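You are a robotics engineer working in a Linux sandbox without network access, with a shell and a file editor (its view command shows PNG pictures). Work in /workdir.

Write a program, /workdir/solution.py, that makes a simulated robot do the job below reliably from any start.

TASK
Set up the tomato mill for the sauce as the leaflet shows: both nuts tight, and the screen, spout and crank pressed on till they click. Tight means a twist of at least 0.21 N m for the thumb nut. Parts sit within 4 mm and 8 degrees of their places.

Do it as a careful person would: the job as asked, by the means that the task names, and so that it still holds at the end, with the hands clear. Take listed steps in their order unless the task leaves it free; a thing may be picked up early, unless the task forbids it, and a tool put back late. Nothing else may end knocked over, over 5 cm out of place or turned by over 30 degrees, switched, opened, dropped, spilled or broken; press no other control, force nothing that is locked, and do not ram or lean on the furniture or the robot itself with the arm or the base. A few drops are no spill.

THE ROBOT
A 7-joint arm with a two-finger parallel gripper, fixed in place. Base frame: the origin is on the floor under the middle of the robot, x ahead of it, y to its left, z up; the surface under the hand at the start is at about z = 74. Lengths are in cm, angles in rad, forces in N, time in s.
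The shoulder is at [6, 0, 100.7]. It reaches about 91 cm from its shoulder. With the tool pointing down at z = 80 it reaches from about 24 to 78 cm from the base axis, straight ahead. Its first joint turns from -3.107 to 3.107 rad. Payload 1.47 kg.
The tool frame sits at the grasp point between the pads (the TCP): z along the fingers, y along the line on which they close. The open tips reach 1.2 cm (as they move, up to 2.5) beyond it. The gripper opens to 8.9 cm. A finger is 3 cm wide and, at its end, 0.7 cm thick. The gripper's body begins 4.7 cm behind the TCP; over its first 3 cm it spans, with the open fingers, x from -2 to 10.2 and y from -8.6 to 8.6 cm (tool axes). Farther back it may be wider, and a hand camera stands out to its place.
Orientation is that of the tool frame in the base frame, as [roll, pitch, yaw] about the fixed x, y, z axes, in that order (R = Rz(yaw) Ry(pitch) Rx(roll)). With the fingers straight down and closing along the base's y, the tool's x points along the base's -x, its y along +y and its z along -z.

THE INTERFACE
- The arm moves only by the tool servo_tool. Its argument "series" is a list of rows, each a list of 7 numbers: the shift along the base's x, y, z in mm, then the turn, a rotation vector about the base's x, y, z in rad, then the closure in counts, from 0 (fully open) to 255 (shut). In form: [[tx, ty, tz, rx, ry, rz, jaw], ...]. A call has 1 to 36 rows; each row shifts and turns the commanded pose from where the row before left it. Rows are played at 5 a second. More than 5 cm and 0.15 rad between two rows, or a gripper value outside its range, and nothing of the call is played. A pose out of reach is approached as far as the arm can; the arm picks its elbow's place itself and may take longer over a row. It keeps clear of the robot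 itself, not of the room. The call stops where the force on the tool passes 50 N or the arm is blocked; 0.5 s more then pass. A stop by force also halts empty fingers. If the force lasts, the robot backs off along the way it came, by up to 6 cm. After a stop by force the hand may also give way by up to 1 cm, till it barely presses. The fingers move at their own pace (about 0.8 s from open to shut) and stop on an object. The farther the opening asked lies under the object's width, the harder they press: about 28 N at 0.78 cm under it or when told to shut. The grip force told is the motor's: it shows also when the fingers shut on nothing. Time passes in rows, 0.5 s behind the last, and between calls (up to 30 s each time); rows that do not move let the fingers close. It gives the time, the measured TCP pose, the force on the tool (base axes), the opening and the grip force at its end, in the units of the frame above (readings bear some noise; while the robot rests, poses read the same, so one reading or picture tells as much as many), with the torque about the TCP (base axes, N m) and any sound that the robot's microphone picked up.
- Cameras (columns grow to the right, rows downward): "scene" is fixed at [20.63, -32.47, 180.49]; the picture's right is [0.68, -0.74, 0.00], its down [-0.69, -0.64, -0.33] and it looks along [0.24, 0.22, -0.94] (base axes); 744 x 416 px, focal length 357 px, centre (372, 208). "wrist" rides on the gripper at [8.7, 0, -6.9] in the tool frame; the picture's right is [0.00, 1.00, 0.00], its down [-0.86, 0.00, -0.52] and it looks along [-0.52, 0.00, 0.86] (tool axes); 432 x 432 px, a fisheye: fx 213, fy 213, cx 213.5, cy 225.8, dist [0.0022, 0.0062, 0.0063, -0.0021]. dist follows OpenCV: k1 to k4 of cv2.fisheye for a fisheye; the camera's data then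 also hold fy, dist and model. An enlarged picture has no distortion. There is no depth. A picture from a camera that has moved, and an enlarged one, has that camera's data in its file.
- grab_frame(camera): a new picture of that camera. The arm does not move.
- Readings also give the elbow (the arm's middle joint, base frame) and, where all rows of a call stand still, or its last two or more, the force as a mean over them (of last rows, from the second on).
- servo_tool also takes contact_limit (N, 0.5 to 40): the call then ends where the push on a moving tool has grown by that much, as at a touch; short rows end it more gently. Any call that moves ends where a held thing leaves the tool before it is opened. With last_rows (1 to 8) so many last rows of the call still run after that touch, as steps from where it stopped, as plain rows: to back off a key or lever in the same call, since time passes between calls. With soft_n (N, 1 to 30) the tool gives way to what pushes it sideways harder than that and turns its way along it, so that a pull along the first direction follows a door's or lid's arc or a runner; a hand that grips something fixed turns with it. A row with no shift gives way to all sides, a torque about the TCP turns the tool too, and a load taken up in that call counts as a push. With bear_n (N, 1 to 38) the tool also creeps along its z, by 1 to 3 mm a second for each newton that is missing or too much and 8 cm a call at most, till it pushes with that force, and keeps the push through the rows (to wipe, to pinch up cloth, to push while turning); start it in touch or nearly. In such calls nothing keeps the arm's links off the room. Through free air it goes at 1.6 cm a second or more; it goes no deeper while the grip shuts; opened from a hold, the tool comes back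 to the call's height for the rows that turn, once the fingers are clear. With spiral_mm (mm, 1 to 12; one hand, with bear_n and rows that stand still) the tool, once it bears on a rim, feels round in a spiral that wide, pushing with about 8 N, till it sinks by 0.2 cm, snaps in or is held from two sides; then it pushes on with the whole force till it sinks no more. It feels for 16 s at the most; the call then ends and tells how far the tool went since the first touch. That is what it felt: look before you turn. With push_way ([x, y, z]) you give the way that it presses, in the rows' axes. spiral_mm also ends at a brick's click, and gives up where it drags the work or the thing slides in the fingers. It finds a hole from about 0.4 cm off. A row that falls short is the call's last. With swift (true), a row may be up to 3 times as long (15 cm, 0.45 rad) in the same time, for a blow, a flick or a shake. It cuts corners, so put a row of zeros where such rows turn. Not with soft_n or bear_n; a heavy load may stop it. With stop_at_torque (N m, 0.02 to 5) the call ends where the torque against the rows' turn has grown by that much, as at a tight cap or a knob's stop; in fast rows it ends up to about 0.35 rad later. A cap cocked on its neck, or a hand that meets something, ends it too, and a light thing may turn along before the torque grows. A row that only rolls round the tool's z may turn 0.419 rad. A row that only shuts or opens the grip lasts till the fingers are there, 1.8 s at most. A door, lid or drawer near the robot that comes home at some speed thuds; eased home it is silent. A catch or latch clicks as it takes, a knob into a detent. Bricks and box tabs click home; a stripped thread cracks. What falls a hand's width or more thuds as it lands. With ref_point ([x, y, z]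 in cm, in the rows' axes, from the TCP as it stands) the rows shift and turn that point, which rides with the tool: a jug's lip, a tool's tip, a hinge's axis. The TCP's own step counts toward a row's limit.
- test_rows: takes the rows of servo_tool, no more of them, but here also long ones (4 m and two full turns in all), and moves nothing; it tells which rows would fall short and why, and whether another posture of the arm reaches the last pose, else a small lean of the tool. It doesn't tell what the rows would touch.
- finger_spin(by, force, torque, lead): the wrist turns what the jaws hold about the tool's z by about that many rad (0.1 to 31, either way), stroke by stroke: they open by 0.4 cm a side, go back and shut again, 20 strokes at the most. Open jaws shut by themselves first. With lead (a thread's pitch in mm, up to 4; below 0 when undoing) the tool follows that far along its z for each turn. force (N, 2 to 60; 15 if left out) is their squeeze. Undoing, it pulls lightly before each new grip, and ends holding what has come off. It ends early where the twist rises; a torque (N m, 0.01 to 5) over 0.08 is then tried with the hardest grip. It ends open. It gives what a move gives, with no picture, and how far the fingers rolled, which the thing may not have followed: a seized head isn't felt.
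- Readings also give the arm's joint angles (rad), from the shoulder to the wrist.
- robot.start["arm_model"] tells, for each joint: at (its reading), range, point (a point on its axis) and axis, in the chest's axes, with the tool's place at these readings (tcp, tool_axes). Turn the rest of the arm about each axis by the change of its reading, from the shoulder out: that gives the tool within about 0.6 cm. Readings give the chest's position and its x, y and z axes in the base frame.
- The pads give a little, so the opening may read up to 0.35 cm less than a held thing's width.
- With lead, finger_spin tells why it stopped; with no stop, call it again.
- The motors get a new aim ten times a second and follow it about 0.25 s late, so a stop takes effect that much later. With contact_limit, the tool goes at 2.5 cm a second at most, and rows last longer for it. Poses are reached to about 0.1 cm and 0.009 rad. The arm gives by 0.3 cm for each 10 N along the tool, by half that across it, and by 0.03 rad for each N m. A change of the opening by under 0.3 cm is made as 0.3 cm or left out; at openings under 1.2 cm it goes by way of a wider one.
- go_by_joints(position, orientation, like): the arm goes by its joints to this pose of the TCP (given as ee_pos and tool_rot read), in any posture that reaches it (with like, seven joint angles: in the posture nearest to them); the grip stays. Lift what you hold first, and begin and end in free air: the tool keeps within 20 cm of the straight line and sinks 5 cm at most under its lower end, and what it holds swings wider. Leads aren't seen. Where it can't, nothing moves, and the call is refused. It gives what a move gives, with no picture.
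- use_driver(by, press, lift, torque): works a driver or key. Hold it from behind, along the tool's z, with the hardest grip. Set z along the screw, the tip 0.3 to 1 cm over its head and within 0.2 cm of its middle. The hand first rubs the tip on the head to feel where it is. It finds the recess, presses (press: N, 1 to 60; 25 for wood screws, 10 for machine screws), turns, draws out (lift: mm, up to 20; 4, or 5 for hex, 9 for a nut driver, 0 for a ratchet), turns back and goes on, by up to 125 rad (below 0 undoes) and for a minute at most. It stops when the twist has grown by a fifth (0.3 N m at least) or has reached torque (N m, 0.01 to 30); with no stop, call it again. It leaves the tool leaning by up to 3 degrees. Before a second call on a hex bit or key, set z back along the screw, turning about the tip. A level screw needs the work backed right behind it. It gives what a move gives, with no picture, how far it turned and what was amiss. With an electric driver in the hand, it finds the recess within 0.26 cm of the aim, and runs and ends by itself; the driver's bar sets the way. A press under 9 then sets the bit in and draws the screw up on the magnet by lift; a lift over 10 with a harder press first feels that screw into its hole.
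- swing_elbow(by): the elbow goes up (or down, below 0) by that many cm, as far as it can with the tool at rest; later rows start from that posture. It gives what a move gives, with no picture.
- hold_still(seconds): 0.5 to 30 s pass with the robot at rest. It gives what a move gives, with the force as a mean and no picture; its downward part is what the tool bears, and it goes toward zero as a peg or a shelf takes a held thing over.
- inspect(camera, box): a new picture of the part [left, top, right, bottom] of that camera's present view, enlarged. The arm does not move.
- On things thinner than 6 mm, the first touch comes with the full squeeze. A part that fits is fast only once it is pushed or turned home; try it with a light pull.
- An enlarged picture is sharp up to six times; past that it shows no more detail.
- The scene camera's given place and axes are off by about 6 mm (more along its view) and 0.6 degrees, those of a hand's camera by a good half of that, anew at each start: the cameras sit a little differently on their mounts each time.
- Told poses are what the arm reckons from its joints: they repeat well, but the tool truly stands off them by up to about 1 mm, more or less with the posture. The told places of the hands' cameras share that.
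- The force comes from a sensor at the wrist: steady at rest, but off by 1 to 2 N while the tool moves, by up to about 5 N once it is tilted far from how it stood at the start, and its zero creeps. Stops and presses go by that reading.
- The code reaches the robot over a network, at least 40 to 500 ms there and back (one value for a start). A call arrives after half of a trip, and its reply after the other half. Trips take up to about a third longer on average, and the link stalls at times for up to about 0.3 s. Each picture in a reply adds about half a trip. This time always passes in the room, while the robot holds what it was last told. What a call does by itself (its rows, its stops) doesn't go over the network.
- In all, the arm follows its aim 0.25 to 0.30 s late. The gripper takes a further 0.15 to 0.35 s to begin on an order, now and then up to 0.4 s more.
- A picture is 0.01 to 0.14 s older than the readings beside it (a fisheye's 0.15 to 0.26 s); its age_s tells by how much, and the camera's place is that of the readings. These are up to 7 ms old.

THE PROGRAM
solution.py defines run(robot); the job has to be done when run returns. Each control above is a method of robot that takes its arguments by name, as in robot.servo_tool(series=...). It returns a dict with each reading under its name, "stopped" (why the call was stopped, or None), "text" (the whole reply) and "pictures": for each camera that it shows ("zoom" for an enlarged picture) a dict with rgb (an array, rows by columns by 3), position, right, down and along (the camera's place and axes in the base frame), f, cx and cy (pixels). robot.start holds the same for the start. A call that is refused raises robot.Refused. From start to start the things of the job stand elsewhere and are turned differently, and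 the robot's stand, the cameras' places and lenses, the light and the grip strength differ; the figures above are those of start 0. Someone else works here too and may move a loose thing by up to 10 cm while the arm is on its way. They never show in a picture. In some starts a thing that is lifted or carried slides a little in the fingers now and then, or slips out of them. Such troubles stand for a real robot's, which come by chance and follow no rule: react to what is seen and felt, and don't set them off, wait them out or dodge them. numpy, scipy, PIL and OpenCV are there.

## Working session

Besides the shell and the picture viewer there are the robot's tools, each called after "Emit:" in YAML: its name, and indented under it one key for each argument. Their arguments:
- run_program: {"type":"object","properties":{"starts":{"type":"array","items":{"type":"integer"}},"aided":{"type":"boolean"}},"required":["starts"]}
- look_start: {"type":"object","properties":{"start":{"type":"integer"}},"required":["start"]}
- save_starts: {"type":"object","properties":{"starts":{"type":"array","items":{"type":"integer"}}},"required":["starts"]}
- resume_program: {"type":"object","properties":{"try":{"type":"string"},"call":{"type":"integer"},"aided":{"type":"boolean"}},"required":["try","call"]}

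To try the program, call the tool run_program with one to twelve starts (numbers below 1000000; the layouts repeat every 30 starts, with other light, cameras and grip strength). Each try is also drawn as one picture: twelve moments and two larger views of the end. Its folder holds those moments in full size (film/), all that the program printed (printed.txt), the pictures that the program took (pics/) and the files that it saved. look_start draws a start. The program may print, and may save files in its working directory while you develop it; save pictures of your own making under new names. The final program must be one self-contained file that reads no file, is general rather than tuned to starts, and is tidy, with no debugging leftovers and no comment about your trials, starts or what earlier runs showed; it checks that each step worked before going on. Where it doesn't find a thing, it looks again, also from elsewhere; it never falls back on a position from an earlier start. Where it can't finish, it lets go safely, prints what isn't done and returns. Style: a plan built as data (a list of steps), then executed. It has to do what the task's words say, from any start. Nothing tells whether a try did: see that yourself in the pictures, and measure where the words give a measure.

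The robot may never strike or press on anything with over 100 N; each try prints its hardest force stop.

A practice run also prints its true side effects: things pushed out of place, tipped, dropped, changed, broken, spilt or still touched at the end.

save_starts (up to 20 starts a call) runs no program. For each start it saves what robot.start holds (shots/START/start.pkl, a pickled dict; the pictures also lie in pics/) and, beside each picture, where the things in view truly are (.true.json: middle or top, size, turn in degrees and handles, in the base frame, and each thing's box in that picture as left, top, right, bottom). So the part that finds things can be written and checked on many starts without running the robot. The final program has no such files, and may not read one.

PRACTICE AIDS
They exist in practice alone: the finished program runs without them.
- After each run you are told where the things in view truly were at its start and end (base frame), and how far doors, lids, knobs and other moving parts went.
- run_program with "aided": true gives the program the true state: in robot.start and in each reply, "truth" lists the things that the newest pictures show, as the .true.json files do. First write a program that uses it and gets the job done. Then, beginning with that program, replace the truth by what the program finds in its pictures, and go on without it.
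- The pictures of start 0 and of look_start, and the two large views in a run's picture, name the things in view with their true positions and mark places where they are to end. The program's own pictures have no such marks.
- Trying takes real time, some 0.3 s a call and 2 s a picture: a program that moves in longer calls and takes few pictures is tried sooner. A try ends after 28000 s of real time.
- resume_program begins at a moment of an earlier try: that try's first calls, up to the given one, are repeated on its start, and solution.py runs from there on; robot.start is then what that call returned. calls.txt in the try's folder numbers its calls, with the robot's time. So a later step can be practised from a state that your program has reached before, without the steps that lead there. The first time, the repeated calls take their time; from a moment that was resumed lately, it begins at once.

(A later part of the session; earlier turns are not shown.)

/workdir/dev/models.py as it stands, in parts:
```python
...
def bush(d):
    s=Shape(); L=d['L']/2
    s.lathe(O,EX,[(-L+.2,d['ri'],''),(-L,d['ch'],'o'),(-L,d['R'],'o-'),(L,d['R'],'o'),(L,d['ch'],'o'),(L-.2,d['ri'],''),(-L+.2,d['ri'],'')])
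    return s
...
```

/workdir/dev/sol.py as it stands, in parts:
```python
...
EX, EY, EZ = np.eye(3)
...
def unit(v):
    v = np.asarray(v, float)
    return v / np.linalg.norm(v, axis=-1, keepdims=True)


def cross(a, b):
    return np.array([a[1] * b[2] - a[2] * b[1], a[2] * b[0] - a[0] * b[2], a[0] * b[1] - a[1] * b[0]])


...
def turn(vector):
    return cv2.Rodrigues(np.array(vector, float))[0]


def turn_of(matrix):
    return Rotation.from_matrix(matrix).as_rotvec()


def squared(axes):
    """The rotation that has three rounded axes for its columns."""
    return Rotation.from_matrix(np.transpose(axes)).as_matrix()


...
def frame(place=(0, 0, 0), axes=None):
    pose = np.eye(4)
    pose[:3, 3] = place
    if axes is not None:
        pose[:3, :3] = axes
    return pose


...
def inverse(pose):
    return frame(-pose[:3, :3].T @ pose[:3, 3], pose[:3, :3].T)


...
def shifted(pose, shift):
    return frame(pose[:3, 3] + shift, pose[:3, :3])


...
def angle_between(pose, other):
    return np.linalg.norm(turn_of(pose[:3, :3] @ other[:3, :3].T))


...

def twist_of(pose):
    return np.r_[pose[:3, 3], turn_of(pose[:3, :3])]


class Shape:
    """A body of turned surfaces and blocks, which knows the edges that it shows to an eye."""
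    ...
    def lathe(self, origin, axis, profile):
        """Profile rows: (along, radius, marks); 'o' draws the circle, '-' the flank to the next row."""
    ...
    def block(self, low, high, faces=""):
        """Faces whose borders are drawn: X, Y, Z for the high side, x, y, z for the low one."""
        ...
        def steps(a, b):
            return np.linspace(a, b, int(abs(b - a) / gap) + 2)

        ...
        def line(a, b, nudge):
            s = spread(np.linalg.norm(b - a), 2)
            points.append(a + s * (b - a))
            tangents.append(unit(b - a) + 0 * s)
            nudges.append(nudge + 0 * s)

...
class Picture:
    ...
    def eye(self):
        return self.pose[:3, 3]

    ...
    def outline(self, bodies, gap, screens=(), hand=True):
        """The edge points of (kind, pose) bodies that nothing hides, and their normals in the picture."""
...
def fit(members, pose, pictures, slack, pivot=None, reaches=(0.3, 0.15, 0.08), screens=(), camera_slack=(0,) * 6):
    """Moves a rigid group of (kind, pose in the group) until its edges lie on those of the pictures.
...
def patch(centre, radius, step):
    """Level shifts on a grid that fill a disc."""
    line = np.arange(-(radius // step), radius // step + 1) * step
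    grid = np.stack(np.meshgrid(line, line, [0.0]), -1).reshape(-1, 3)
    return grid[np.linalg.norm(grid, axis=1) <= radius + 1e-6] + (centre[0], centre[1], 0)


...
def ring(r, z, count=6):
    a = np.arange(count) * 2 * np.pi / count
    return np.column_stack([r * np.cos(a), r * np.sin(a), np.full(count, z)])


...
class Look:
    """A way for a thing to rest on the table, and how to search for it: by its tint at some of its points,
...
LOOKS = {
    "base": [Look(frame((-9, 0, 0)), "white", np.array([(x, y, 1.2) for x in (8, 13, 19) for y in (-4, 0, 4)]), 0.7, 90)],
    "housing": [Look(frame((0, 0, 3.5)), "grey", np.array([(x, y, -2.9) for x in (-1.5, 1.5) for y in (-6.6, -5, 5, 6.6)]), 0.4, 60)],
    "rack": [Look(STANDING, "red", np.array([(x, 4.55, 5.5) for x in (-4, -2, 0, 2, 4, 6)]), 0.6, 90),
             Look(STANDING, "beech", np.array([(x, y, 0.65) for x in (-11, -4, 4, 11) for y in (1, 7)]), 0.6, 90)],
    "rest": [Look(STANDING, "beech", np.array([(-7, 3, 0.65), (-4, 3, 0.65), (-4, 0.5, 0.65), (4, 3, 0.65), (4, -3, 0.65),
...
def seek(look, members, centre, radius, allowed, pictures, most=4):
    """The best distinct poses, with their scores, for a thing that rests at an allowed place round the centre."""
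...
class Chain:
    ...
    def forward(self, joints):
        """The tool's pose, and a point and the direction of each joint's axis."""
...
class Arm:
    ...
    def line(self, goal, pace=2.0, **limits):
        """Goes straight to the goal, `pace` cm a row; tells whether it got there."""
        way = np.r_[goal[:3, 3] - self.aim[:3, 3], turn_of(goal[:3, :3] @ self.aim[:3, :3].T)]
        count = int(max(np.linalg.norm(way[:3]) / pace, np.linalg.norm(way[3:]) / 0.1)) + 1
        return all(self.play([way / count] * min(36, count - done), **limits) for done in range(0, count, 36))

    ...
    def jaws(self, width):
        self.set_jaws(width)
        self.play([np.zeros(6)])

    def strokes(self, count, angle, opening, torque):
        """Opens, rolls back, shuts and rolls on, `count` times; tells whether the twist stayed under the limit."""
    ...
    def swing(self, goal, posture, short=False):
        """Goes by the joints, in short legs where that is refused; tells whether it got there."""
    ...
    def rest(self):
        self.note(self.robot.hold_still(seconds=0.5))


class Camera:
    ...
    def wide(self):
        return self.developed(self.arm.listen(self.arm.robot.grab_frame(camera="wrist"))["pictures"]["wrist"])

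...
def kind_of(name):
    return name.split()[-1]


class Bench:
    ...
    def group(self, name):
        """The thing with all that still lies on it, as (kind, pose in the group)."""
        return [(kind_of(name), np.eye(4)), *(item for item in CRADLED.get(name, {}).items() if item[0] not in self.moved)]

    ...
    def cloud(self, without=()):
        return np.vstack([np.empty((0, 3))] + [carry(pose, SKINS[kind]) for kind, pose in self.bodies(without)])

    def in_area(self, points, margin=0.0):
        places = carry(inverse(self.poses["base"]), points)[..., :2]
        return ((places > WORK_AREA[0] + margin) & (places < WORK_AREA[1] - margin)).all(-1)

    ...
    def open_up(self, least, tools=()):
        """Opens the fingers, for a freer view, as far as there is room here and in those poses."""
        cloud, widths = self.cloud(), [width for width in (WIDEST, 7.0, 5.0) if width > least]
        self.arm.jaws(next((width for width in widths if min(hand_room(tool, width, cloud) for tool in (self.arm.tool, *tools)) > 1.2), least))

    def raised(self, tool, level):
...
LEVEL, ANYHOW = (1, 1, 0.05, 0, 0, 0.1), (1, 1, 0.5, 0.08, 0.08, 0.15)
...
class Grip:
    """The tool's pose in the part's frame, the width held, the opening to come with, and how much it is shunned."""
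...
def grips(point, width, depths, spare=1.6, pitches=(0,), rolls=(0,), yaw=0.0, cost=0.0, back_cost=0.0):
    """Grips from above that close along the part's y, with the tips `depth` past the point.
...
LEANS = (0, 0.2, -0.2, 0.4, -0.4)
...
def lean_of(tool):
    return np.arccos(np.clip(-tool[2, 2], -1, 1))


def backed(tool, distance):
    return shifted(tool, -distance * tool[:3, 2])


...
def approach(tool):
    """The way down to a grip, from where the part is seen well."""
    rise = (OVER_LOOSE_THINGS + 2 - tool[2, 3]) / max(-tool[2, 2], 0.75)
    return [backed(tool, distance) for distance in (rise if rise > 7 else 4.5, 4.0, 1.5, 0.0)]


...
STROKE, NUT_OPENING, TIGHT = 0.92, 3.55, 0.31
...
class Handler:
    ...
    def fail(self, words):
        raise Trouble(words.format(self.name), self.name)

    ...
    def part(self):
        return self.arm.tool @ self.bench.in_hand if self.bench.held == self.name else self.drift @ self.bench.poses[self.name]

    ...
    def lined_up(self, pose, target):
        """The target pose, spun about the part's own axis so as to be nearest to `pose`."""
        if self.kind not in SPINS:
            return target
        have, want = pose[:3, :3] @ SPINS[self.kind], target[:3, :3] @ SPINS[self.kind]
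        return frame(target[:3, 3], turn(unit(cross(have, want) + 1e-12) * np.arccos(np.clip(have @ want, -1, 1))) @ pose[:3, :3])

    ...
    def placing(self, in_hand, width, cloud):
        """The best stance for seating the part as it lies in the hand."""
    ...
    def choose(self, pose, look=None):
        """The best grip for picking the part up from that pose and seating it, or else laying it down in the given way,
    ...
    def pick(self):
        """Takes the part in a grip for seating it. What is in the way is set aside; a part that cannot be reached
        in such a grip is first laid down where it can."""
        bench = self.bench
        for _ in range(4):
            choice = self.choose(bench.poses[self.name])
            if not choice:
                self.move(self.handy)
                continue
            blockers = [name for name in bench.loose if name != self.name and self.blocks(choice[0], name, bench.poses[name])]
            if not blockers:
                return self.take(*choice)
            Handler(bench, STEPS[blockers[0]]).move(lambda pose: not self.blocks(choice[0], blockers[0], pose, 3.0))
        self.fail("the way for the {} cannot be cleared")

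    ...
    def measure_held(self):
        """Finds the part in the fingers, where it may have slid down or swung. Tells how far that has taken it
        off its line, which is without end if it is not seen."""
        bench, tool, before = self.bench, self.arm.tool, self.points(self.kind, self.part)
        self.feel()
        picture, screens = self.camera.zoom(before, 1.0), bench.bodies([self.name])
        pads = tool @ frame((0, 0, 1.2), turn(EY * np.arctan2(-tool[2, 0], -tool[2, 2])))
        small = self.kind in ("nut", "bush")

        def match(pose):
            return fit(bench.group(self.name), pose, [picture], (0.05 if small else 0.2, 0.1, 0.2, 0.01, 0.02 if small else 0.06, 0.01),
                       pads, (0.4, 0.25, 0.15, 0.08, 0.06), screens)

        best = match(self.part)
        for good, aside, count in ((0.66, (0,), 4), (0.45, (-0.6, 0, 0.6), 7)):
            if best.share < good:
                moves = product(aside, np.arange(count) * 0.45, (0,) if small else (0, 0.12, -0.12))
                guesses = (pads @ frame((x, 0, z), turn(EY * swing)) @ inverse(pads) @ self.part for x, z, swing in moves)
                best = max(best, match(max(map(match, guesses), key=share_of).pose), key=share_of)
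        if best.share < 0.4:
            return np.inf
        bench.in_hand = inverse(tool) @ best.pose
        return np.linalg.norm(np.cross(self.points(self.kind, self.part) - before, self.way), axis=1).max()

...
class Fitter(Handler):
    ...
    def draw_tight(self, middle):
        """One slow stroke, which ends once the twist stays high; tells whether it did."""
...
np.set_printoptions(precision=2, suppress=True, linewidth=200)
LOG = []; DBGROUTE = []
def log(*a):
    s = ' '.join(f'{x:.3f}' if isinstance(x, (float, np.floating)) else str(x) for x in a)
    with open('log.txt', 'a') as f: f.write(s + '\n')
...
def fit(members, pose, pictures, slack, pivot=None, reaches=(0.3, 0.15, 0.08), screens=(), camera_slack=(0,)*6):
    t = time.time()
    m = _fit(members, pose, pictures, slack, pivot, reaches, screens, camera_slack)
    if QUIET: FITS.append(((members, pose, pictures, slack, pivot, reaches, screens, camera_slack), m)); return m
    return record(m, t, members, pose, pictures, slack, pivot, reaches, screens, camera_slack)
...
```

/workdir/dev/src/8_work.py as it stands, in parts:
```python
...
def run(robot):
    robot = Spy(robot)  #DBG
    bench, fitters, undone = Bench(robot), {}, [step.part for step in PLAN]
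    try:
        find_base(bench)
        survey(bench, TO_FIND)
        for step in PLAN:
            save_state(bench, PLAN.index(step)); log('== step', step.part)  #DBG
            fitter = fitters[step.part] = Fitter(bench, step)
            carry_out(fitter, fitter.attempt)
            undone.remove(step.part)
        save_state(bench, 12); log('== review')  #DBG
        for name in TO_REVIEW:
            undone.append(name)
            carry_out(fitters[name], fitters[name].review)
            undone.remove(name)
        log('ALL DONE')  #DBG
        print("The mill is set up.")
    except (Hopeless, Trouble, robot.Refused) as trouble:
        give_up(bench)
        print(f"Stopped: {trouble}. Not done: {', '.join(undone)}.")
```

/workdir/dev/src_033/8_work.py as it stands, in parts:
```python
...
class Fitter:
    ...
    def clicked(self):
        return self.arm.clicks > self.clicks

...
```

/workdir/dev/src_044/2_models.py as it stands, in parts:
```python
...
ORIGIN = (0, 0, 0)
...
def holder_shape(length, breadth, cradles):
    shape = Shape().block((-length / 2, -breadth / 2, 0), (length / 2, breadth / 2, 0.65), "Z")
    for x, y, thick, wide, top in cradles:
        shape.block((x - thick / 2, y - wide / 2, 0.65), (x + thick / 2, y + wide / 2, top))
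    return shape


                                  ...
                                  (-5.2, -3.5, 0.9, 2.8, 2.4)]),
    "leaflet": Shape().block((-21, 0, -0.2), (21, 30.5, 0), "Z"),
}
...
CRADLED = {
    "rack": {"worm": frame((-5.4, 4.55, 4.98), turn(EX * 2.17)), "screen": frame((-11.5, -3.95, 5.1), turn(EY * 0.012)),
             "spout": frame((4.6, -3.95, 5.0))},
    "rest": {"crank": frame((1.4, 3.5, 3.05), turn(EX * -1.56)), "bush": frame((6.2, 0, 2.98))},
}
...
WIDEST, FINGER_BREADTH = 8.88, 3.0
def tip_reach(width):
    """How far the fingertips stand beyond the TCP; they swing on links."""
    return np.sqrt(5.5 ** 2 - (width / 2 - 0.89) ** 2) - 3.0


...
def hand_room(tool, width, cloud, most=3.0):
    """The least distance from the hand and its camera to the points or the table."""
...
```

```bash
cd /workdir/dev; awk 'length($0)>120 && !/#DBG/ {print FILENAME":"FNR": "$0}' src/[0-8]*.py
```

```text
src/2_models.py:8:     shape = Shape().block((-4.97, -6.17, 0), (22.76, 6.17, 1.19), "Z").block((-2.29, -7.29, 8.4), (2.29, 7.29, 9.0), "Z")
src/2_models.py:47:     return shape.lathe((0, 0, -7), EX, [(-1.8, 0.8, ""), (-2.4, 1.1, "-"), (-7.0, 1.1, ""), (-7.6, 0.8, "o"), (-7.6, 0, "")])
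src/2_models.py:51:     return Shape().lathe(ORIGIN, EZ, [(0, 0, ""), (0, r - 0.52, "o-"), (1.6, r, "-"), (4.96, r, "o"), (4.96, r - 0.3, "o"),
src/2_models.py:69:     "screen": Shape().lathe(ORIGIN, EX, [(10.8, 1.1, ""), (1.5, 2.5, ""), (1.5, 2.95, ""), (0, 3.07, "o"), (0, 3.4, "o-"),
src/2_models.py:72:     "spout": Shape().lathe(ORIGIN, EX, [(1.5, 1.0, ""), (1.5, 1.42, ""), (0, 1.53, "o"), (0, 1.8, "o"), (0.3, 1.8, "o-"),
src/2_models.py:76:     "hopper": Shape().lathe(ORIGIN, EZ, [(0, 1.68, "o"), (0, 2.0, ""), (1.6, 2.0, ""), (1.6, 2.6, ""), (5.55, 6.0, "o-"),
src/2_models.py:81:     "nut": Shape().lathe(ORIGIN, EZ, [(0, 0.41, "o"), (0, 0.79, "o"), (0.7, 0.79, ""), (0.7, 1.28, "o-"), (1.85, 1.28, ""),
src/2_models.py:83:     "rack": holder_shape(25, 15.9, [(-9.4, 4.55, 0.8, 1.8, 4.72), (0.6, 4.55, 0.8, 5.1, 3.75), (-10.7, -3.95, 0.8, 6.6, 3.2),
src/2_models.py:84:                                     (0.1, -3.95, 0.8, 3.3, 4.25), (5.2, -3.95, 0.8, 4.1, 4.03), (8.2, -3.95, 0.8, 4.1, 4.03)]),
src/2_models.py:117:         for x, inner, outer, back, front in ((1.5, 0, 0.75, 4.0, 0), (0.9, 0.3, 1.4, 4.0, 1.2), (0.9, 0.3, 2.3, 5.5, 2.8),
src/3_see.py:78:             self.cache[key] = np.array([cv2.GaussianBlur(m, (0, 0), 0.5 * sigma) - 0.6 * cv2.GaussianBlur(m, (0, 0), 4 * sigma)
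src/3_see.py:106:             at = ((pixels + side * normals[:, ::-1] * (1, -1))[:, None] + steps[:, None] * normals[:, None]).astype(np.float32)
src/3_see.py:229:         picture.cache["tints"] = values - np.median(sample[(warm >= np.percentile(warm, 40)) & (warm <= np.percentile(warm, 85))], 0)
src/3_see.py:285:     "base": [Look(frame((-9, 0, 0)), "white", np.array([(x, y, 1.2) for x in (8, 13, 19) for y in (-4, 0, 4)]), 0.7, 90)],
src/3_see.py:286:     "housing": [Look(frame((0, 0, 3.5)), "grey", np.array([(x, y, -2.9) for x in (-1.5, 1.5) for y in (-6.6, -5, 5, 6.6)]), 0.4, 60)],
src/3_see.py:289:     "rest": [Look(STANDING, "beech", np.array([(-7, 3, 0.65), (-4, 3, 0.65), (-4, 0.5, 0.65), (4, 3, 0.65), (4, -3, 0.65),
src/3_see.py:292:     "cup": [Look(STANDING, "grey", ring(1.2, 4.9), 0.25), Look(lying((1.6, 2.8), (4.96, 2.8), EZ), "steel", spine(EZ, 1, 4), 0.3, 36),
src/3_see.py:294:     "hopper": [Look(STANDING, "white", ring(4.0, 7.0), 0.3), Look(lying((0, 2), (5.55, 6), EZ), "steel", ring(3.0, 5.0), 0.4, 48)],
src/3_see.py:297:     "nut": [Look(STANDING, "black", ring(0.8, 2.0), 0.2), Look(lying((0.7, 1.3), (1.8, 1.3), EZ), "black", ring(0.6, 1.2), 0.2, 24),
src/3_see.py:324:         leads += [(colour[chosen], stand, grid[chosen]) for chosen in (good & (tiles == tile) for tile in np.unique(tiles[good]))]
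src/3_see.py:331:         if len(best) < most and all(apart(carry(pose, middle), carry(other, middle)) > 2 or angle_between(pose, other) > 0.5
src/4_arm.py:28:         self.reach = np.linalg.norm([elbow - self.shoulder, wrist - elbow, cross(flange - wrist, self.axes[6])], axis=1).sum()
src/4_arm.py:126:             series += [[0.0] * 6 + [self.counts]] + [[0, 0, 0, *map(float, self.aim[:3, 2] * roll / rows), self.counts]] * rows
src/4_arm.py:143:             return all(self.swing(self.chain.forward(leg)[0], leg, True) for leg in legs) and self.swing(goal, posture, True)
src/4_arm.py:156:         self.mount = inverse(arm.tool) @ frame(first["position"], squared([first["right"], first["down"], first["along"]]))
src/5_bench.py:6: DETOURS = [(-2, 0), (-4, 0), (-7, 0), (0, 5), (0, -5), (3, 0), (-4, 9), (-4, -9), (-10, 0), (6, 0), (2, 12), (2, -12), (-14, 0)]
src/5_bench.py:33:         return [name for name in self.poses if name not in (*self.mill, *CRADLED, "leaflet", self.held) and not self.holder_of(name)]
src/5_bench.py:37:         return [(kind_of(name), np.eye(4)), *(item for item in CRADLED.get(name, {}).items() if item[0] not in self.moved)]
src/5_bench.py:53:         return max((fit(self.group(name), pose @ frame(axes=turn(EX * roll)), pictures, np.add(slack, (0, 0, 0, len(rolls) > 1, 0, 0)),
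src/5_bench.py:75:         self.arm.jaws(next((width for width in widths if min(hand_room(tool, width, cloud) for tool in (self.arm.tool, *tools)) > 1.2), least))
src/5_bench.py:93:             return min(hand_room(tool, arm.width, cloud), tree.query(carry(tool, load), distance_upper_bound=3)[0].min())
src/6_survey.py:10:     for side, x, distance, tilt in ((-2.6, 0, 22, 0), (-1.6, 20, 32, 0.45), (-0.9, -2, 30, -0.1), (0, 0, 22, 0), (0.7, 18, 28, 0),
src/6_survey.py:15:     match = fit(bench.group("base"), pose, pictures, (1, 1, 0.02, 0.001, 0.001, 0.05), reaches=np.geomspace(1.2, 0.08, 10),
src/6_survey.py:34:         for score, pose in seek(LOOKS["base"][0], bench.group("base"), shoulder, 90, in_reach, [bench.camera.wide()], most=2):
src/6_survey.py:93:         best = max(best, bench.match(name, guesses, pictures, ANYHOW if moved else LEVEL, (0.9, 0.6, 0.4, 0.25, 0.15)), key=share_of)
src/7_grip.py:18:         found.append(Grip(frame(np.add(point, (depth - tip_reach(width)) * axes[:, 2]), axes), width, min(width + spare, WIDEST),
src/7_grip.py:39:     "crank": [grip for lean, down, depths in ((1.05, 3.5, (0.7, 0.1)), (0.92, 3.8, (0.7, 0.0)), (0.79, 4.15, (0.7, -0.1)),
src/7_grip.py:45: SPINS = {"bowl": EZ, "cup": EZ, "nut": EZ, "hopper": EZ, "pusher": EZ, "worm": EX, "screen": EX, "spout": EX, "bush": EX}
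src/7_grip.py:83:     for cost, path in sorted(((4 * lean_of(path[-1]) ** 2 + drawback(path), path) for path in paths), key=lambda item: item[0]):
src/8_work.py:48:         return self.arm.tool @ self.bench.in_hand if self.bench.held == self.name else self.drift @ self.bench.poses[self.name]
src/8_work.py:72:         return frame(target[:3, 3], turn(unit(cross(have, want) + 1e-12) * np.arccos(np.clip(have @ want, -1, 1))) @ pose[:3, :3])
src/8_work.py:81:         paths = [[shifted(tool, -self.way * distance) for distance in (step.run, step.sight, step.stop if step.push else max(step.stop, 0))]
src/8_work.py:90:             self.stances[grip] = self.placing(inverse(grip.tool), grip.width, self.bench.cloud([self.name, *self.bench.loose]))
src/8_work.py:115:         return self.choose(pose, None if self.step.parent in self.bench.mill and pose[2, :3] @ usual.rest[2, :3] > 0.99 else usual)
src/8_work.py:134:             blockers = [name for name in bench.loose if name != self.name and self.blocks(choice[0], name, bench.poses[name])]
src/8_work.py:161:             if not arm.line(backed(tool, stand_off), 0.5, contact_limit=5) and np.linalg.norm((arm.tool - tool)[:3, 3]) > 0.3:
src/8_work.py:197:             return fit(bench.group(self.name), pose, [picture], (0.05 if small else 0.2, 0.1, 0.2, 0.01, 0.02 if small else 0.06, 0.01),
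src/8_work.py:204:                 guesses = (pads @ frame((x, 0, z), turn(EY * swing)) @ inverse(pads) @ self.part for x, z, swing in moves)
src/8_work.py:221:         places = sorted(patch(shoulder, 68, 4.0), key=lambda place: apart(place, self.part[:3, 3]) + 2 * abs(apart(place, shoulder) - 48))
src/8_work.py:227:                 if not bench.in_area(outline, 6).all() or tree.query(outline[:, :2], distance_upper_bound=4)[0].min() < 3:
src/8_work.py:243:             arm.line(shifted(tool, 3 * EZ), 0.5, contact_limit=4) and arm.line(shifted(tool, -0.4 * EZ), 0.2, contact_limit=3)
src/8_work.py:246:                 bench.poses[self.name], bench.held = self.lined_up(self.part, frame((*self.part[:2, 3], pose[2, 3]), pose[:3, :3])), None
src/8_work.py:309:         return max(abs(self.left), self.astray) < 0.3 and angle_between(self.part, self.lined_up(self.part, self.seat)) < 0.13
src/8_work.py:316:         """Does what is still to do. A part that does not go home is taken off for a fresh start, unless it has clicked."""
src/8_work.py:355:         names = [name for name in sorted(bench.mill) if name != self.name and (name != "base" or self.step.parent == "base")]
src/8_work.py:431:                 if self.locked or self.push > force or self.left < -0.5 or not arm.line(shifted(arm.aim, 0.2 * self.way)):
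src/8_work.py:477:             tool = self.seat @ frame(-(self.left + reach + 0.7) * self.step.way + (below - tip_reach(0)) * axes[:, 2], axes)
src/8_work.py:479:         stance = best_stance(bench, paths, 0, bench.cloud([self.name]), drawback=lambda path: float(path[0][:3, 0] @ self.way > 0))
src/8_work.py:508:         paths = [approach(self.seat @ grip.tool) for grip in grips((bush[0] - 0.9 - FINGER_BREADTH / 2, 0, 0), 1.0, (0.7,), rolls=LEANS)]
src/8_work.py:526:             return self.seat @ frame(toe + turn(EX * roll) @ (1.1 * EZ - width / 2 * slant[:, 0]) - tip_reach(width) * axes[:, 2], axes)
src/8_work.py:577:             self.tight = not all(arm.strokes(4, STROKE, NUT_OPENING, 0.15) for _ in range(3)) and self.draw_tight(middle)
```

```bash
cd /workdir/dev; cp -r src src_045; cat > /tmp/tidy.py <<'E'
def sub(f, pairs):
    p=f'/workdir/dev/src/{f}.py'; s=open(p).read()
    for a,b in pairs:
        assert s.count(a)==1,(f,a,s.count(a))
        s=s.replace(a,b)
    open(p,'w').write(s)

sub('1_geom',[('''def twist_of(pose):
    return np.r_[pose[:3, 3], turn_of(pose[:3, :3])]


''','')])
sub('9_dbg',[('LOG = []; DBGROUTE = []\n','LOG = []; DBGROUTE = []\ndef twist_of(pose): return np.r_[pose[:3, 3], turn_of(pose[:3, :3])]\n')])

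p='/workdir/dev/src/2_models.py'; s=open(p).read()
a,b=s.index('    "screen": Shape().lathe'),s.index('    "leaflet": Shape()')
s=s[:a]+'''    "screen": Shape().lathe(ORIGIN, EX, [
        (10.8, 1.1, ""), (1.5, 2.5, ""), (1.5, 2.95, ""), (0, 3.07, "o"), (0, 3.4, "o-"), (1.6, 3.4, "o"),
        (1.6, 2.77, "-"), (10.8, 1.4, "o-"), (12.4, 1.39, "o"), (12.4, 1.08, "o"), (10.8, 1.08, "")]),
    "spout": Shape().lathe(ORIGIN, EX, [
        (1.5, 1.0, ""), (1.5, 1.42, ""), (0, 1.53, "o"), (0, 1.8, "o"), (0.3, 1.8, "o-"), (0.9, 1.8, "o-"),
        (4.2, 1.8, "o"), (4.2, 1.0, ""), (1.5, 1.0, "")]),
    "bush": Shape().lathe(ORIGIN, EX, [
        (-0.55, 0.58, ""), (-0.75, 0.74, "o"), (-0.75, 1.1, "o-"), (0.75, 1.1, "o"), (0.75, 0.74, "o"),
        (0.55, 0.58, ""), (-0.55, 0.58, "")]),
    "hopper": Shape().lathe(ORIGIN, EZ, [
        (0, 1.68, "o"), (0, 2.0, ""), (1.6, 2.0, ""), (1.6, 2.6, ""), (5.55, 6.0, "o-"), (7.4, 6.0, "o"),
        (7.4, 5.64, "o"), (5.6, 5.64, ""), (1.8, 2.3, ""), (1.8, 1.68, "o"), (0, 1.68, "")]),
    "pusher": Shape().lathe(ORIGIN, EZ, [
        (0, 0, ""), (0, 1.43, "o-"), (2.4, 1.43, ""), (2.4, 2.1, "o"), (3.0, 2.1, "o"), (3.0, 1.19, "-"),
        (10.3, 1.22, ""), (10.82, 0.9, "o"), (10.82, 0, "")]),
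    "nut": Shape().lathe(ORIGIN, EZ, [
        (0, 0.41, "o"), (0, 0.79, "o"), (0.7, 0.79, ""), (0.7, 1.28, "o-"), (1.85, 1.28, ""), (2.0, 1.2, "o"),
        (2.0, 0.325, "o"), (0, 0.41, "")]),
    "rack": holder_shape(25, 15.9, [
        (-9.4, 4.55, 0.8, 1.8, 4.72), (0.6, 4.55, 0.8, 5.1, 3.75), (-10.7, -3.95, 0.8, 6.6, 3.2),
        (0.1, -3.95, 0.8, 3.3, 4.25), (5.2, -3.95, 0.8, 4.1, 4.03), (8.2, -3.95, 0.8, 4.1, 4.03)]),
    "rest": holder_shape(17, 10, [
        (6.2, 0, 1.2, 2.8, 2.4), (0.6, 3.5, 1.2, 3.0, 2.4), (-1.6, -3.5, 0.9, 2.8, 2.4), (-5.2, -3.5, 0.9, 2.8, 2.4)]),
'''+s[b:]
open(p,'w').write(s)
sub('2_models',[
('(22.76, 6.17, 1.19), "Z").block(','(22.76, 6.17, 1.19), "Z")\n    shape.block('),
('(-7.0, 1.1, ""), (-7.6, 0.8, "o"), (-7.6, 0, "")])','(-7.0, 1.1, ""),\n                                        (-7.6, 0.8, "o"), (-7.6, 0, "")])'),
('''(4.96, r, "o"), (4.96, r - 0.3, "o"),
                                      (1.6, r - 0.3, "")''','''(4.96, r, "o"),
                                      (4.96, r - 0.3, "o"), (1.6, r - 0.3, "")'''),
('''(0.9, 0.3, 1.4, 4.0, 1.2), (0.9, 0.3, 2.3, 5.5, 2.8),
                                             (1.1, 0.3, 3.5, 7.5, 4.5), (1.1, 0, 4.6, 11, 6.5)):''','''(0.9, 0.3, 1.4, 4.0, 1.2),
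                                             (0.9, 0.3, 2.3, 5.5, 2.8), (1.1, 0.3, 3.5, 7.5, 4.5),
                                             (1.1, 0, 4.6, 11, 6.5)):'''),
])

sub('3_see',[
('''np.array([cv2.GaussianBlur(m, (0, 0), 0.5 * sigma) - 0.6 * cv2.GaussianBlur(m, (0, 0), 4 * sigma)
                                        for m in maps])''','''np.array([cv2.GaussianBlur(m, (0, 0), 0.5 * sigma)
                                        - 0.6 * cv2.GaussianBlur(m, (0, 0), 4 * sigma) for m in maps])'''),
('''            at = ((pixels + side * normals[:, ::-1] * (1, -1))[:, None] + steps[:, None] * normals[:, None]).astype(np.float32)
''','''            beside = pixels + side * normals[:, ::-1] * (1, -1)
            at = (beside[:, None] + steps[:, None] * normals[:, None]).astype(np.float32)
'''),
('''        picture.cache["tints"] = values - np.median(sample[(warm >= np.percentile(warm, 40)) & (warm <= np.percentile(warm, 85))], 0)
''','''        low, high = np.percentile(warm, (40, 85))
        picture.cache["tints"] = values - np.median(sample[(warm >= low) & (warm <= high)], 0)
'''),
('''"white", np.array([(x, y, 1.2) for''','''"white",
                  np.array([(x, y, 1.2) for'''),
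('''"grey", np.array([(x, y, -2.9) for''','''"grey",
                     np.array([(x, y, -2.9) for'''),
('''(4, 3, 0.65), (4, -3, 0.65),
                                               (7, -3, 0.65)''','''(4, 3, 0.65),
                                               (4, -3, 0.65), (7, -3, 0.65)'''),
('ring(1.2, 4.9), 0.25), Look(','ring(1.2, 4.9), 0.25),\n            Look('),
('ring(4.0, 7.0), 0.3), Look(','ring(4.0, 7.0), 0.3),\n               Look('),
('ring(0.8, 2.0), 0.2), Look(','ring(0.8, 2.0), 0.2),\n            Look('),
('''        leads += [(colour[chosen], stand, grid[chosen]) for chosen in (good & (tiles == tile) for tile in np.unique(tiles[good]))]
''','''        for tile in np.unique(tiles[good]):
            chosen = good & (tiles == tile)
            leads.append((colour[chosen], stand, grid[chosen]))
'''),
('''> 2 or angle_between(pose, other) > 0.5
                                    for _, other in best):''','''> 2
                                    or angle_between(pose, other) > 0.5 for _, other in best):'''),
])

sub('4_arm',[
('''        self.reach = np.linalg.norm([elbow - self.shoulder, wrist - elbow, cross(flange - wrist, self.axes[6])], axis=1).sum()
''','''        links = [elbow - self.shoulder, wrist - elbow, cross(flange - wrist, self.axes[6])]
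        self.reach = np.linalg.norm(links, axis=1).sum()
'''),
('''            series += [[0.0] * 6 + [self.counts]] + [[0, 0, 0, *map(float, self.aim[:3, 2] * roll / rows), self.counts]] * rows
''','''            series += [[0.0] * 6 + [self.counts]]
            series += [[0, 0, 0, *map(float, self.aim[:3, 2] * roll / rows), self.counts]] * rows
'''),
('''            return all(self.swing(self.chain.forward(leg)[0], leg, True) for leg in legs) and self.swing(goal, posture, True)
''','''            return (all(self.swing(self.chain.forward(leg)[0], leg, True) for leg in legs)
                    and self.swing(goal, posture, True))
'''),
('''        self.mount = inverse(arm.tool) @ frame(first["position"], squared([first["right"], first["down"], first["along"]]))
''','''        axes = squared([first["right"], first["down"], first["along"]])
        self.mount = inverse(arm.tool) @ frame(first["position"], axes)
'''),
])

sub('5_bench',[
('(-4, 9), (-4, -9), (-10, 0)','(-4, 9), (-4, -9),\n           (-10, 0)'),
('return [name for name in self.poses if name not in (*self.mill,','return [name for name in self.poses\n                if name not in (*self.mill,'),
('''        return [(kind_of(name), np.eye(4)), *(item for item in CRADLED.get(name, {}).items() if item[0] not in self.moved)]
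''','''        parts = [(part, place) for part, place in CRADLED.get(name, {}).items() if part not in self.moved]
        return [(kind_of(name), np.eye(4)), *parts]
'''),
('''        return max((fit(self.group(name), pose @ frame(axes=turn(EX * roll)), pictures, np.add(slack, (0, 0, 0, len(rolls) > 1, 0, 0)),
''','''        slack = np.add(slack, (0, 0, 0, len(rolls) > 1, 0, 0))
        return max((fit(self.group(name), pose @ frame(axes=turn(EX * roll)), pictures, slack,
'''),
('''        cloud, widths = self.cloud(), [width for width in (WIDEST, 7.0, 5.0) if width > least]
        self.arm.jaws(next((width for width in widths if min(hand_room(tool, width, cloud) for tool in (self.arm.tool, *tools)) > 1.2), least))
''','''        cloud = self.cloud()
        widths = (width for width in (WIDEST, 7.0, 5.0)
                  if width > least and all(hand_room(tool, width, cloud) > 1.2 for tool in (self.arm.tool, *tools)))
        self.arm.jaws(next(widths, least))
'''),
('return min(hand_room(tool, arm.width, cloud), tree.query(','return min(hand_room(tool, arm.width, cloud),\n                       tree.query('),
])

sub('6_survey',[
('''(-0.9, -2, 30, -0.1), (0, 0, 22, 0), (0.7, 18, 28, 0),
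                                    (1.5''','''(-0.9, -2, 30, -0.1), (0, 0, 22, 0),
                                    (0.7, 18, 28, 0), (1.5'''),
('''0.001, 0.001, 0.05), reaches=np.geomspace(1.2, 0.08, 10),
                camera_slack''','''0.001, 0.001, 0.05),
                reaches=np.geomspace(1.2, 0.08, 10), camera_slack'''),
('''        for score, pose in seek(LOOKS["base"][0], bench.group("base"), shoulder, 90, in_reach, [bench.camera.wide()], most=2):
''','''        pictures = [bench.camera.wide()]
        for score, pose in seek(LOOKS["base"][0], bench.group("base"), shoulder, 90, in_reach, pictures, most=2):
'''),
('''        best = max(best, bench.match(name, guesses, pictures, ANYHOW if moved else LEVEL, (0.9, 0.6, 0.4, 0.25, 0.15)), key=share_of)
''','''        match = bench.match(name, guesses, pictures, ANYHOW if moved else LEVEL, (0.9, 0.6, 0.4, 0.25, 0.15))
        best = max(best, match, key=share_of)
'''),
])

sub('7_grip',[
('''        found.append(Grip(frame(np.add(point, (depth - tip_reach(width)) * axes[:, 2]), axes), width, min(width + spare, WIDEST),
''','''        tool = frame(np.add(point, (depth - tip_reach(width)) * axes[:, 2]), axes)
        found.append(Grip(tool, width, min(width + spare, WIDEST),
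'''),
('''(0.92, 3.8, (0.7, 0.0)), (0.79, 4.15, (0.7, -0.1)),
                                              (1.56''','''(0.92, 3.8, (0.7, 0.0)),
                                              (0.79, 4.15, (0.7, -0.1)), (1.56'''),
('"pusher": EZ, "worm"','"pusher": EZ,\n         "worm"'),
('''    for cost, path in sorted(((4 * lean_of(path[-1]) ** 2 + drawback(path), path) for path in paths), key=lambda item: item[0]):
''','''    options = [(4 * lean_of(path[-1]) ** 2 + drawback(path), path) for path in paths]
    for cost, path in sorted(options, key=lambda item: item[0]):
'''),
])

sub('8_work',[
('''        return self.arm.tool @ self.bench.in_hand if self.bench.held == self.name else self.drift @ self.bench.poses[self.name]
''','''        if self.bench.held == self.name:
            return self.arm.tool @ self.bench.in_hand
        return self.drift @ self.bench.poses[self.name]
'''),
('''        return frame(target[:3, 3], turn(unit(cross(have, want) + 1e-12) * np.arccos(np.clip(have @ want, -1, 1))) @ pose[:3, :3])
''','''        tilt = unit(cross(have, want) + 1e-12) * np.arccos(np.clip(have @ want, -1, 1))
        return frame(target[:3, 3], turn(tilt) @ pose[:3, :3])
'''),
('''        paths = [[shifted(tool, -self.way * distance) for distance in (step.run, step.sight, step.stop if step.push else max(step.stop, 0))]
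''','''        distances = step.run, step.sight, step.stop if step.push else max(step.stop, 0)
        paths = [[shifted(tool, -self.way * distance) for distance in distances]
'''),
('''            self.stances[grip] = self.placing(inverse(grip.tool), grip.width, self.bench.cloud([self.name, *self.bench.loose]))
''','''            cloud = self.bench.cloud([self.name, *self.bench.loose])
            self.stances[grip] = self.placing(inverse(grip.tool), grip.width, cloud)
'''),
('''        return self.choose(pose, None if self.step.parent in self.bench.mill and pose[2, :3] @ usual.rest[2, :3] > 0.99 else usual)
''','''        ready = self.step.parent in self.bench.mill and pose[2, :3] @ usual.rest[2, :3] > 0.99
        return self.choose(pose, None if ready else usual)
'''),
('''        bench = self.bench
        for _ in range(4):
            choice = self.choose(''','''        bench = self.bench
        if self.name not in bench.poses:
            self.fail("the {} has been lost sight of")
        for _ in range(4):
            choice = self.choose('''),
('blockers = [name for name in bench.loose if name','blockers = [name for name in bench.loose\n                        if name'),
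('''            if not arm.line(backed(tool, stand_off), 0.5, contact_limit=5) and np.linalg.norm((arm.tool - tool)[:3, 3]) > 0.3:
''','''            free = arm.line(backed(tool, stand_off), 0.5, contact_limit=5)
            if not free and np.linalg.norm((arm.tool - tool)[:3, 3]) > 0.3:
'''),
('''        small = self.kind in ("nut", "bush")

        def match(pose):
            return fit(bench.group(self.name), pose, [picture], (0.05 if small else 0.2, 0.1, 0.2, 0.01, 0.02 if small else 0.06, 0.01),
                       pads, (0.4, 0.25, 0.15, 0.08, 0.06), screens)
''','''        small = self.kind in ("nut", "bush")
        slack = (0.05, 0.1, 0.2, 0.01, 0.02, 0.01) if small else (0.2, 0.1, 0.2, 0.01, 0.06, 0.01)

        def match(pose):
            return fit(bench.group(self.name), pose, [picture], slack, pads, (0.4, 0.25, 0.15, 0.08, 0.06), screens)
'''),
('@ inverse(pads) @ self.part for x, z, swing in moves)','@ inverse(pads) @ self.part\n                           for x, z, swing in moves)'),
('places = sorted(patch(shoulder, 68, 4.0), key=','places = sorted(patch(shoulder, 68, 4.0),\n                        key='),
('''                if not bench.in_area(outline, 6).all() or tree.query(outline[:, :2], distance_upper_bound=4)[0].min() < 3:
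''','''                if (not bench.in_area(outline, 6).all()
                        or tree.query(outline[:, :2], distance_upper_bound=4)[0].min() < 3):
'''),
('''            arm.line(shifted(tool, 3 * EZ), 0.5, contact_limit=4) and arm.line(shifted(tool, -0.4 * EZ), 0.2, contact_limit=3)
''','''            if arm.line(shifted(tool, 3 * EZ), 0.5, contact_limit=4):
                arm.line(shifted(tool, -0.4 * EZ), 0.2, contact_limit=3)
'''),
('''                bench.poses[self.name], bench.held = self.lined_up(self.part, frame((*self.part[:2, 3], pose[2, 3]), pose[:3, :3])), None
''','''                laid = frame((*self.part[:2, 3], pose[2, 3]), pose[:3, :3])
                bench.poses[self.name], bench.held = self.lined_up(self.part, laid), None
'''),
('''        return max(abs(self.left), self.astray) < 0.3 and angle_between(self.part, self.lined_up(self.part, self.seat)) < 0.13
''','''        askew = angle_between(self.part, self.lined_up(self.part, self.seat))
        return max(abs(self.left), self.astray) < 0.3 and askew < 0.13
'''),
('''"""Does what is still to do. A part that does not go home is taken off for a fresh start, unless it has clicked."""''',
'''"""Does what is still to do. A part that does not go home is taken off for a fresh start,
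        unless it has clicked."""'''),
('names = [name for name in sorted(bench.mill) if name','names = [name for name in sorted(bench.mill)\n                 if name'),
('''                if self.locked or self.push > force or self.left < -0.5 or not arm.line(shifted(arm.aim, 0.2 * self.way)):
''','''                enough = self.locked or self.push > force or self.left < -0.5
                if enough or not arm.line(shifted(arm.aim, 0.2 * self.way)):
'''),
('''            tool = self.seat @ frame(-(self.left + reach + 0.7) * self.step.way + (below - tip_reach(0)) * axes[:, 2], axes)
''','''            place = -(self.left + reach + 0.7) * self.step.way + (below - tip_reach(0)) * axes[:, 2]
            tool = self.seat @ frame(place, axes)
'''),
('bench.cloud([self.name]), drawback=lambda path: float(','bench.cloud([self.name]),\n                             drawback=lambda path: float('),
('''        paths = [approach(self.seat @ grip.tool) for grip in grips((bush[0] - 0.9 - FINGER_BREADTH / 2, 0, 0), 1.0, (0.7,), rolls=LEANS)]
''','''        end = bush[0] - 0.9 - FINGER_BREADTH / 2, 0, 0
        paths = [approach(self.seat @ grip.tool) for grip in grips(end, 1.0, (0.7,), rolls=LEANS)]
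'''),
('''            return self.seat @ frame(toe + turn(EX * roll) @ (1.1 * EZ - width / 2 * slant[:, 0]) - tip_reach(width) * axes[:, 2], axes)
''','''            tips = toe + turn(EX * roll) @ (1.1 * EZ - width / 2 * slant[:, 0])
            return self.seat @ frame(tips - tip_reach(width) * axes[:, 2], axes)
'''),
('''            self.tight = not all(arm.strokes(4, STROKE, NUT_OPENING, 0.15) for _ in range(3)) and self.draw_tight(middle)
''','''            free = all(arm.strokes(4, STROKE, NUT_OPENING, 0.15) for _ in range(3))
            self.tight = not free and self.draw_tight(middle)
'''),
])
E
python3 /tmp/tidy.py && python3 build.py final && python3 /tmp/unused.py; awk 'length($0)>120 && !/#DBG/ {print FILENAME":"FNR": "$0}' src/[0-8]*.py; cat dryall
```

```text
#!/bin/bash
cd /workdir/dev; export OMP_NUM_THREADS=1
timeout 1500 python3 dry.py "$1[0::2]" > /tmp/d0.txt 2>&1 &
timeout 1500 python3 dry.py "$1[1::2]" > /tmp/d1.txt 2>&1; wait
cat /tmp/d0.txt /tmp/d1.txt | sort -n | awk 'NF>2' | cut -c1-330
```

```bash
cd /workdir/dev; sed -i 's/    except (Hopeless, Trouble, robot.Refused) as trouble:/    except Exception as trouble:/' src/8_work.py; python3 build.py; ./dryall "[0,7,12,22]"; python3 build.py final; tail -22 ../solution.py
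```

```text
12 24s crank:  lean 0.51 c2.3 place 4.8 way 0.4  2s
            arm.line(shifted(arm.aim, (TABLE - arm.aim[2, 3]) * EZ), 0.5, contact_limit=4)
        arm.jaws(arm.width + 1.0)
        arm.line(backed(arm.aim, 6.0), 0.5, contact_limit=8)


def run(robot):
    bench, fitters, undone = Bench(robot), {}, [step.part for step in PLAN]
    try:
        find_base(bench)
        survey(bench, TO_FIND)
        for step in PLAN:
            fitter = fitters[step.part] = Fitter(bench, step)
            carry_out(fitter, fitter.attempt)
            undone.remove(step.part)
        for name in TO_REVIEW:
            undone.append(name)
            carry_out(fitters[name], fitters[name].review)
            undone.remove(name)
        print("The mill is set up.")
    except Exception as trouble:
        give_up(bench)
        print(f"Stopped: {trouble}. Not done: {', '.join(undone)}.")
```

```bash
cd /workdir/dev; cat /tmp/d0.txt /tmp/d1.txt | cut -c1-200 | tail; cp ../solution.py /workdir/dev/final_046.py
```

```text
0 18s 
12 24s crank:  lean 0.51 c2.3 place 4.8 way 0.4  2s
7 21s 
22 22s 
```

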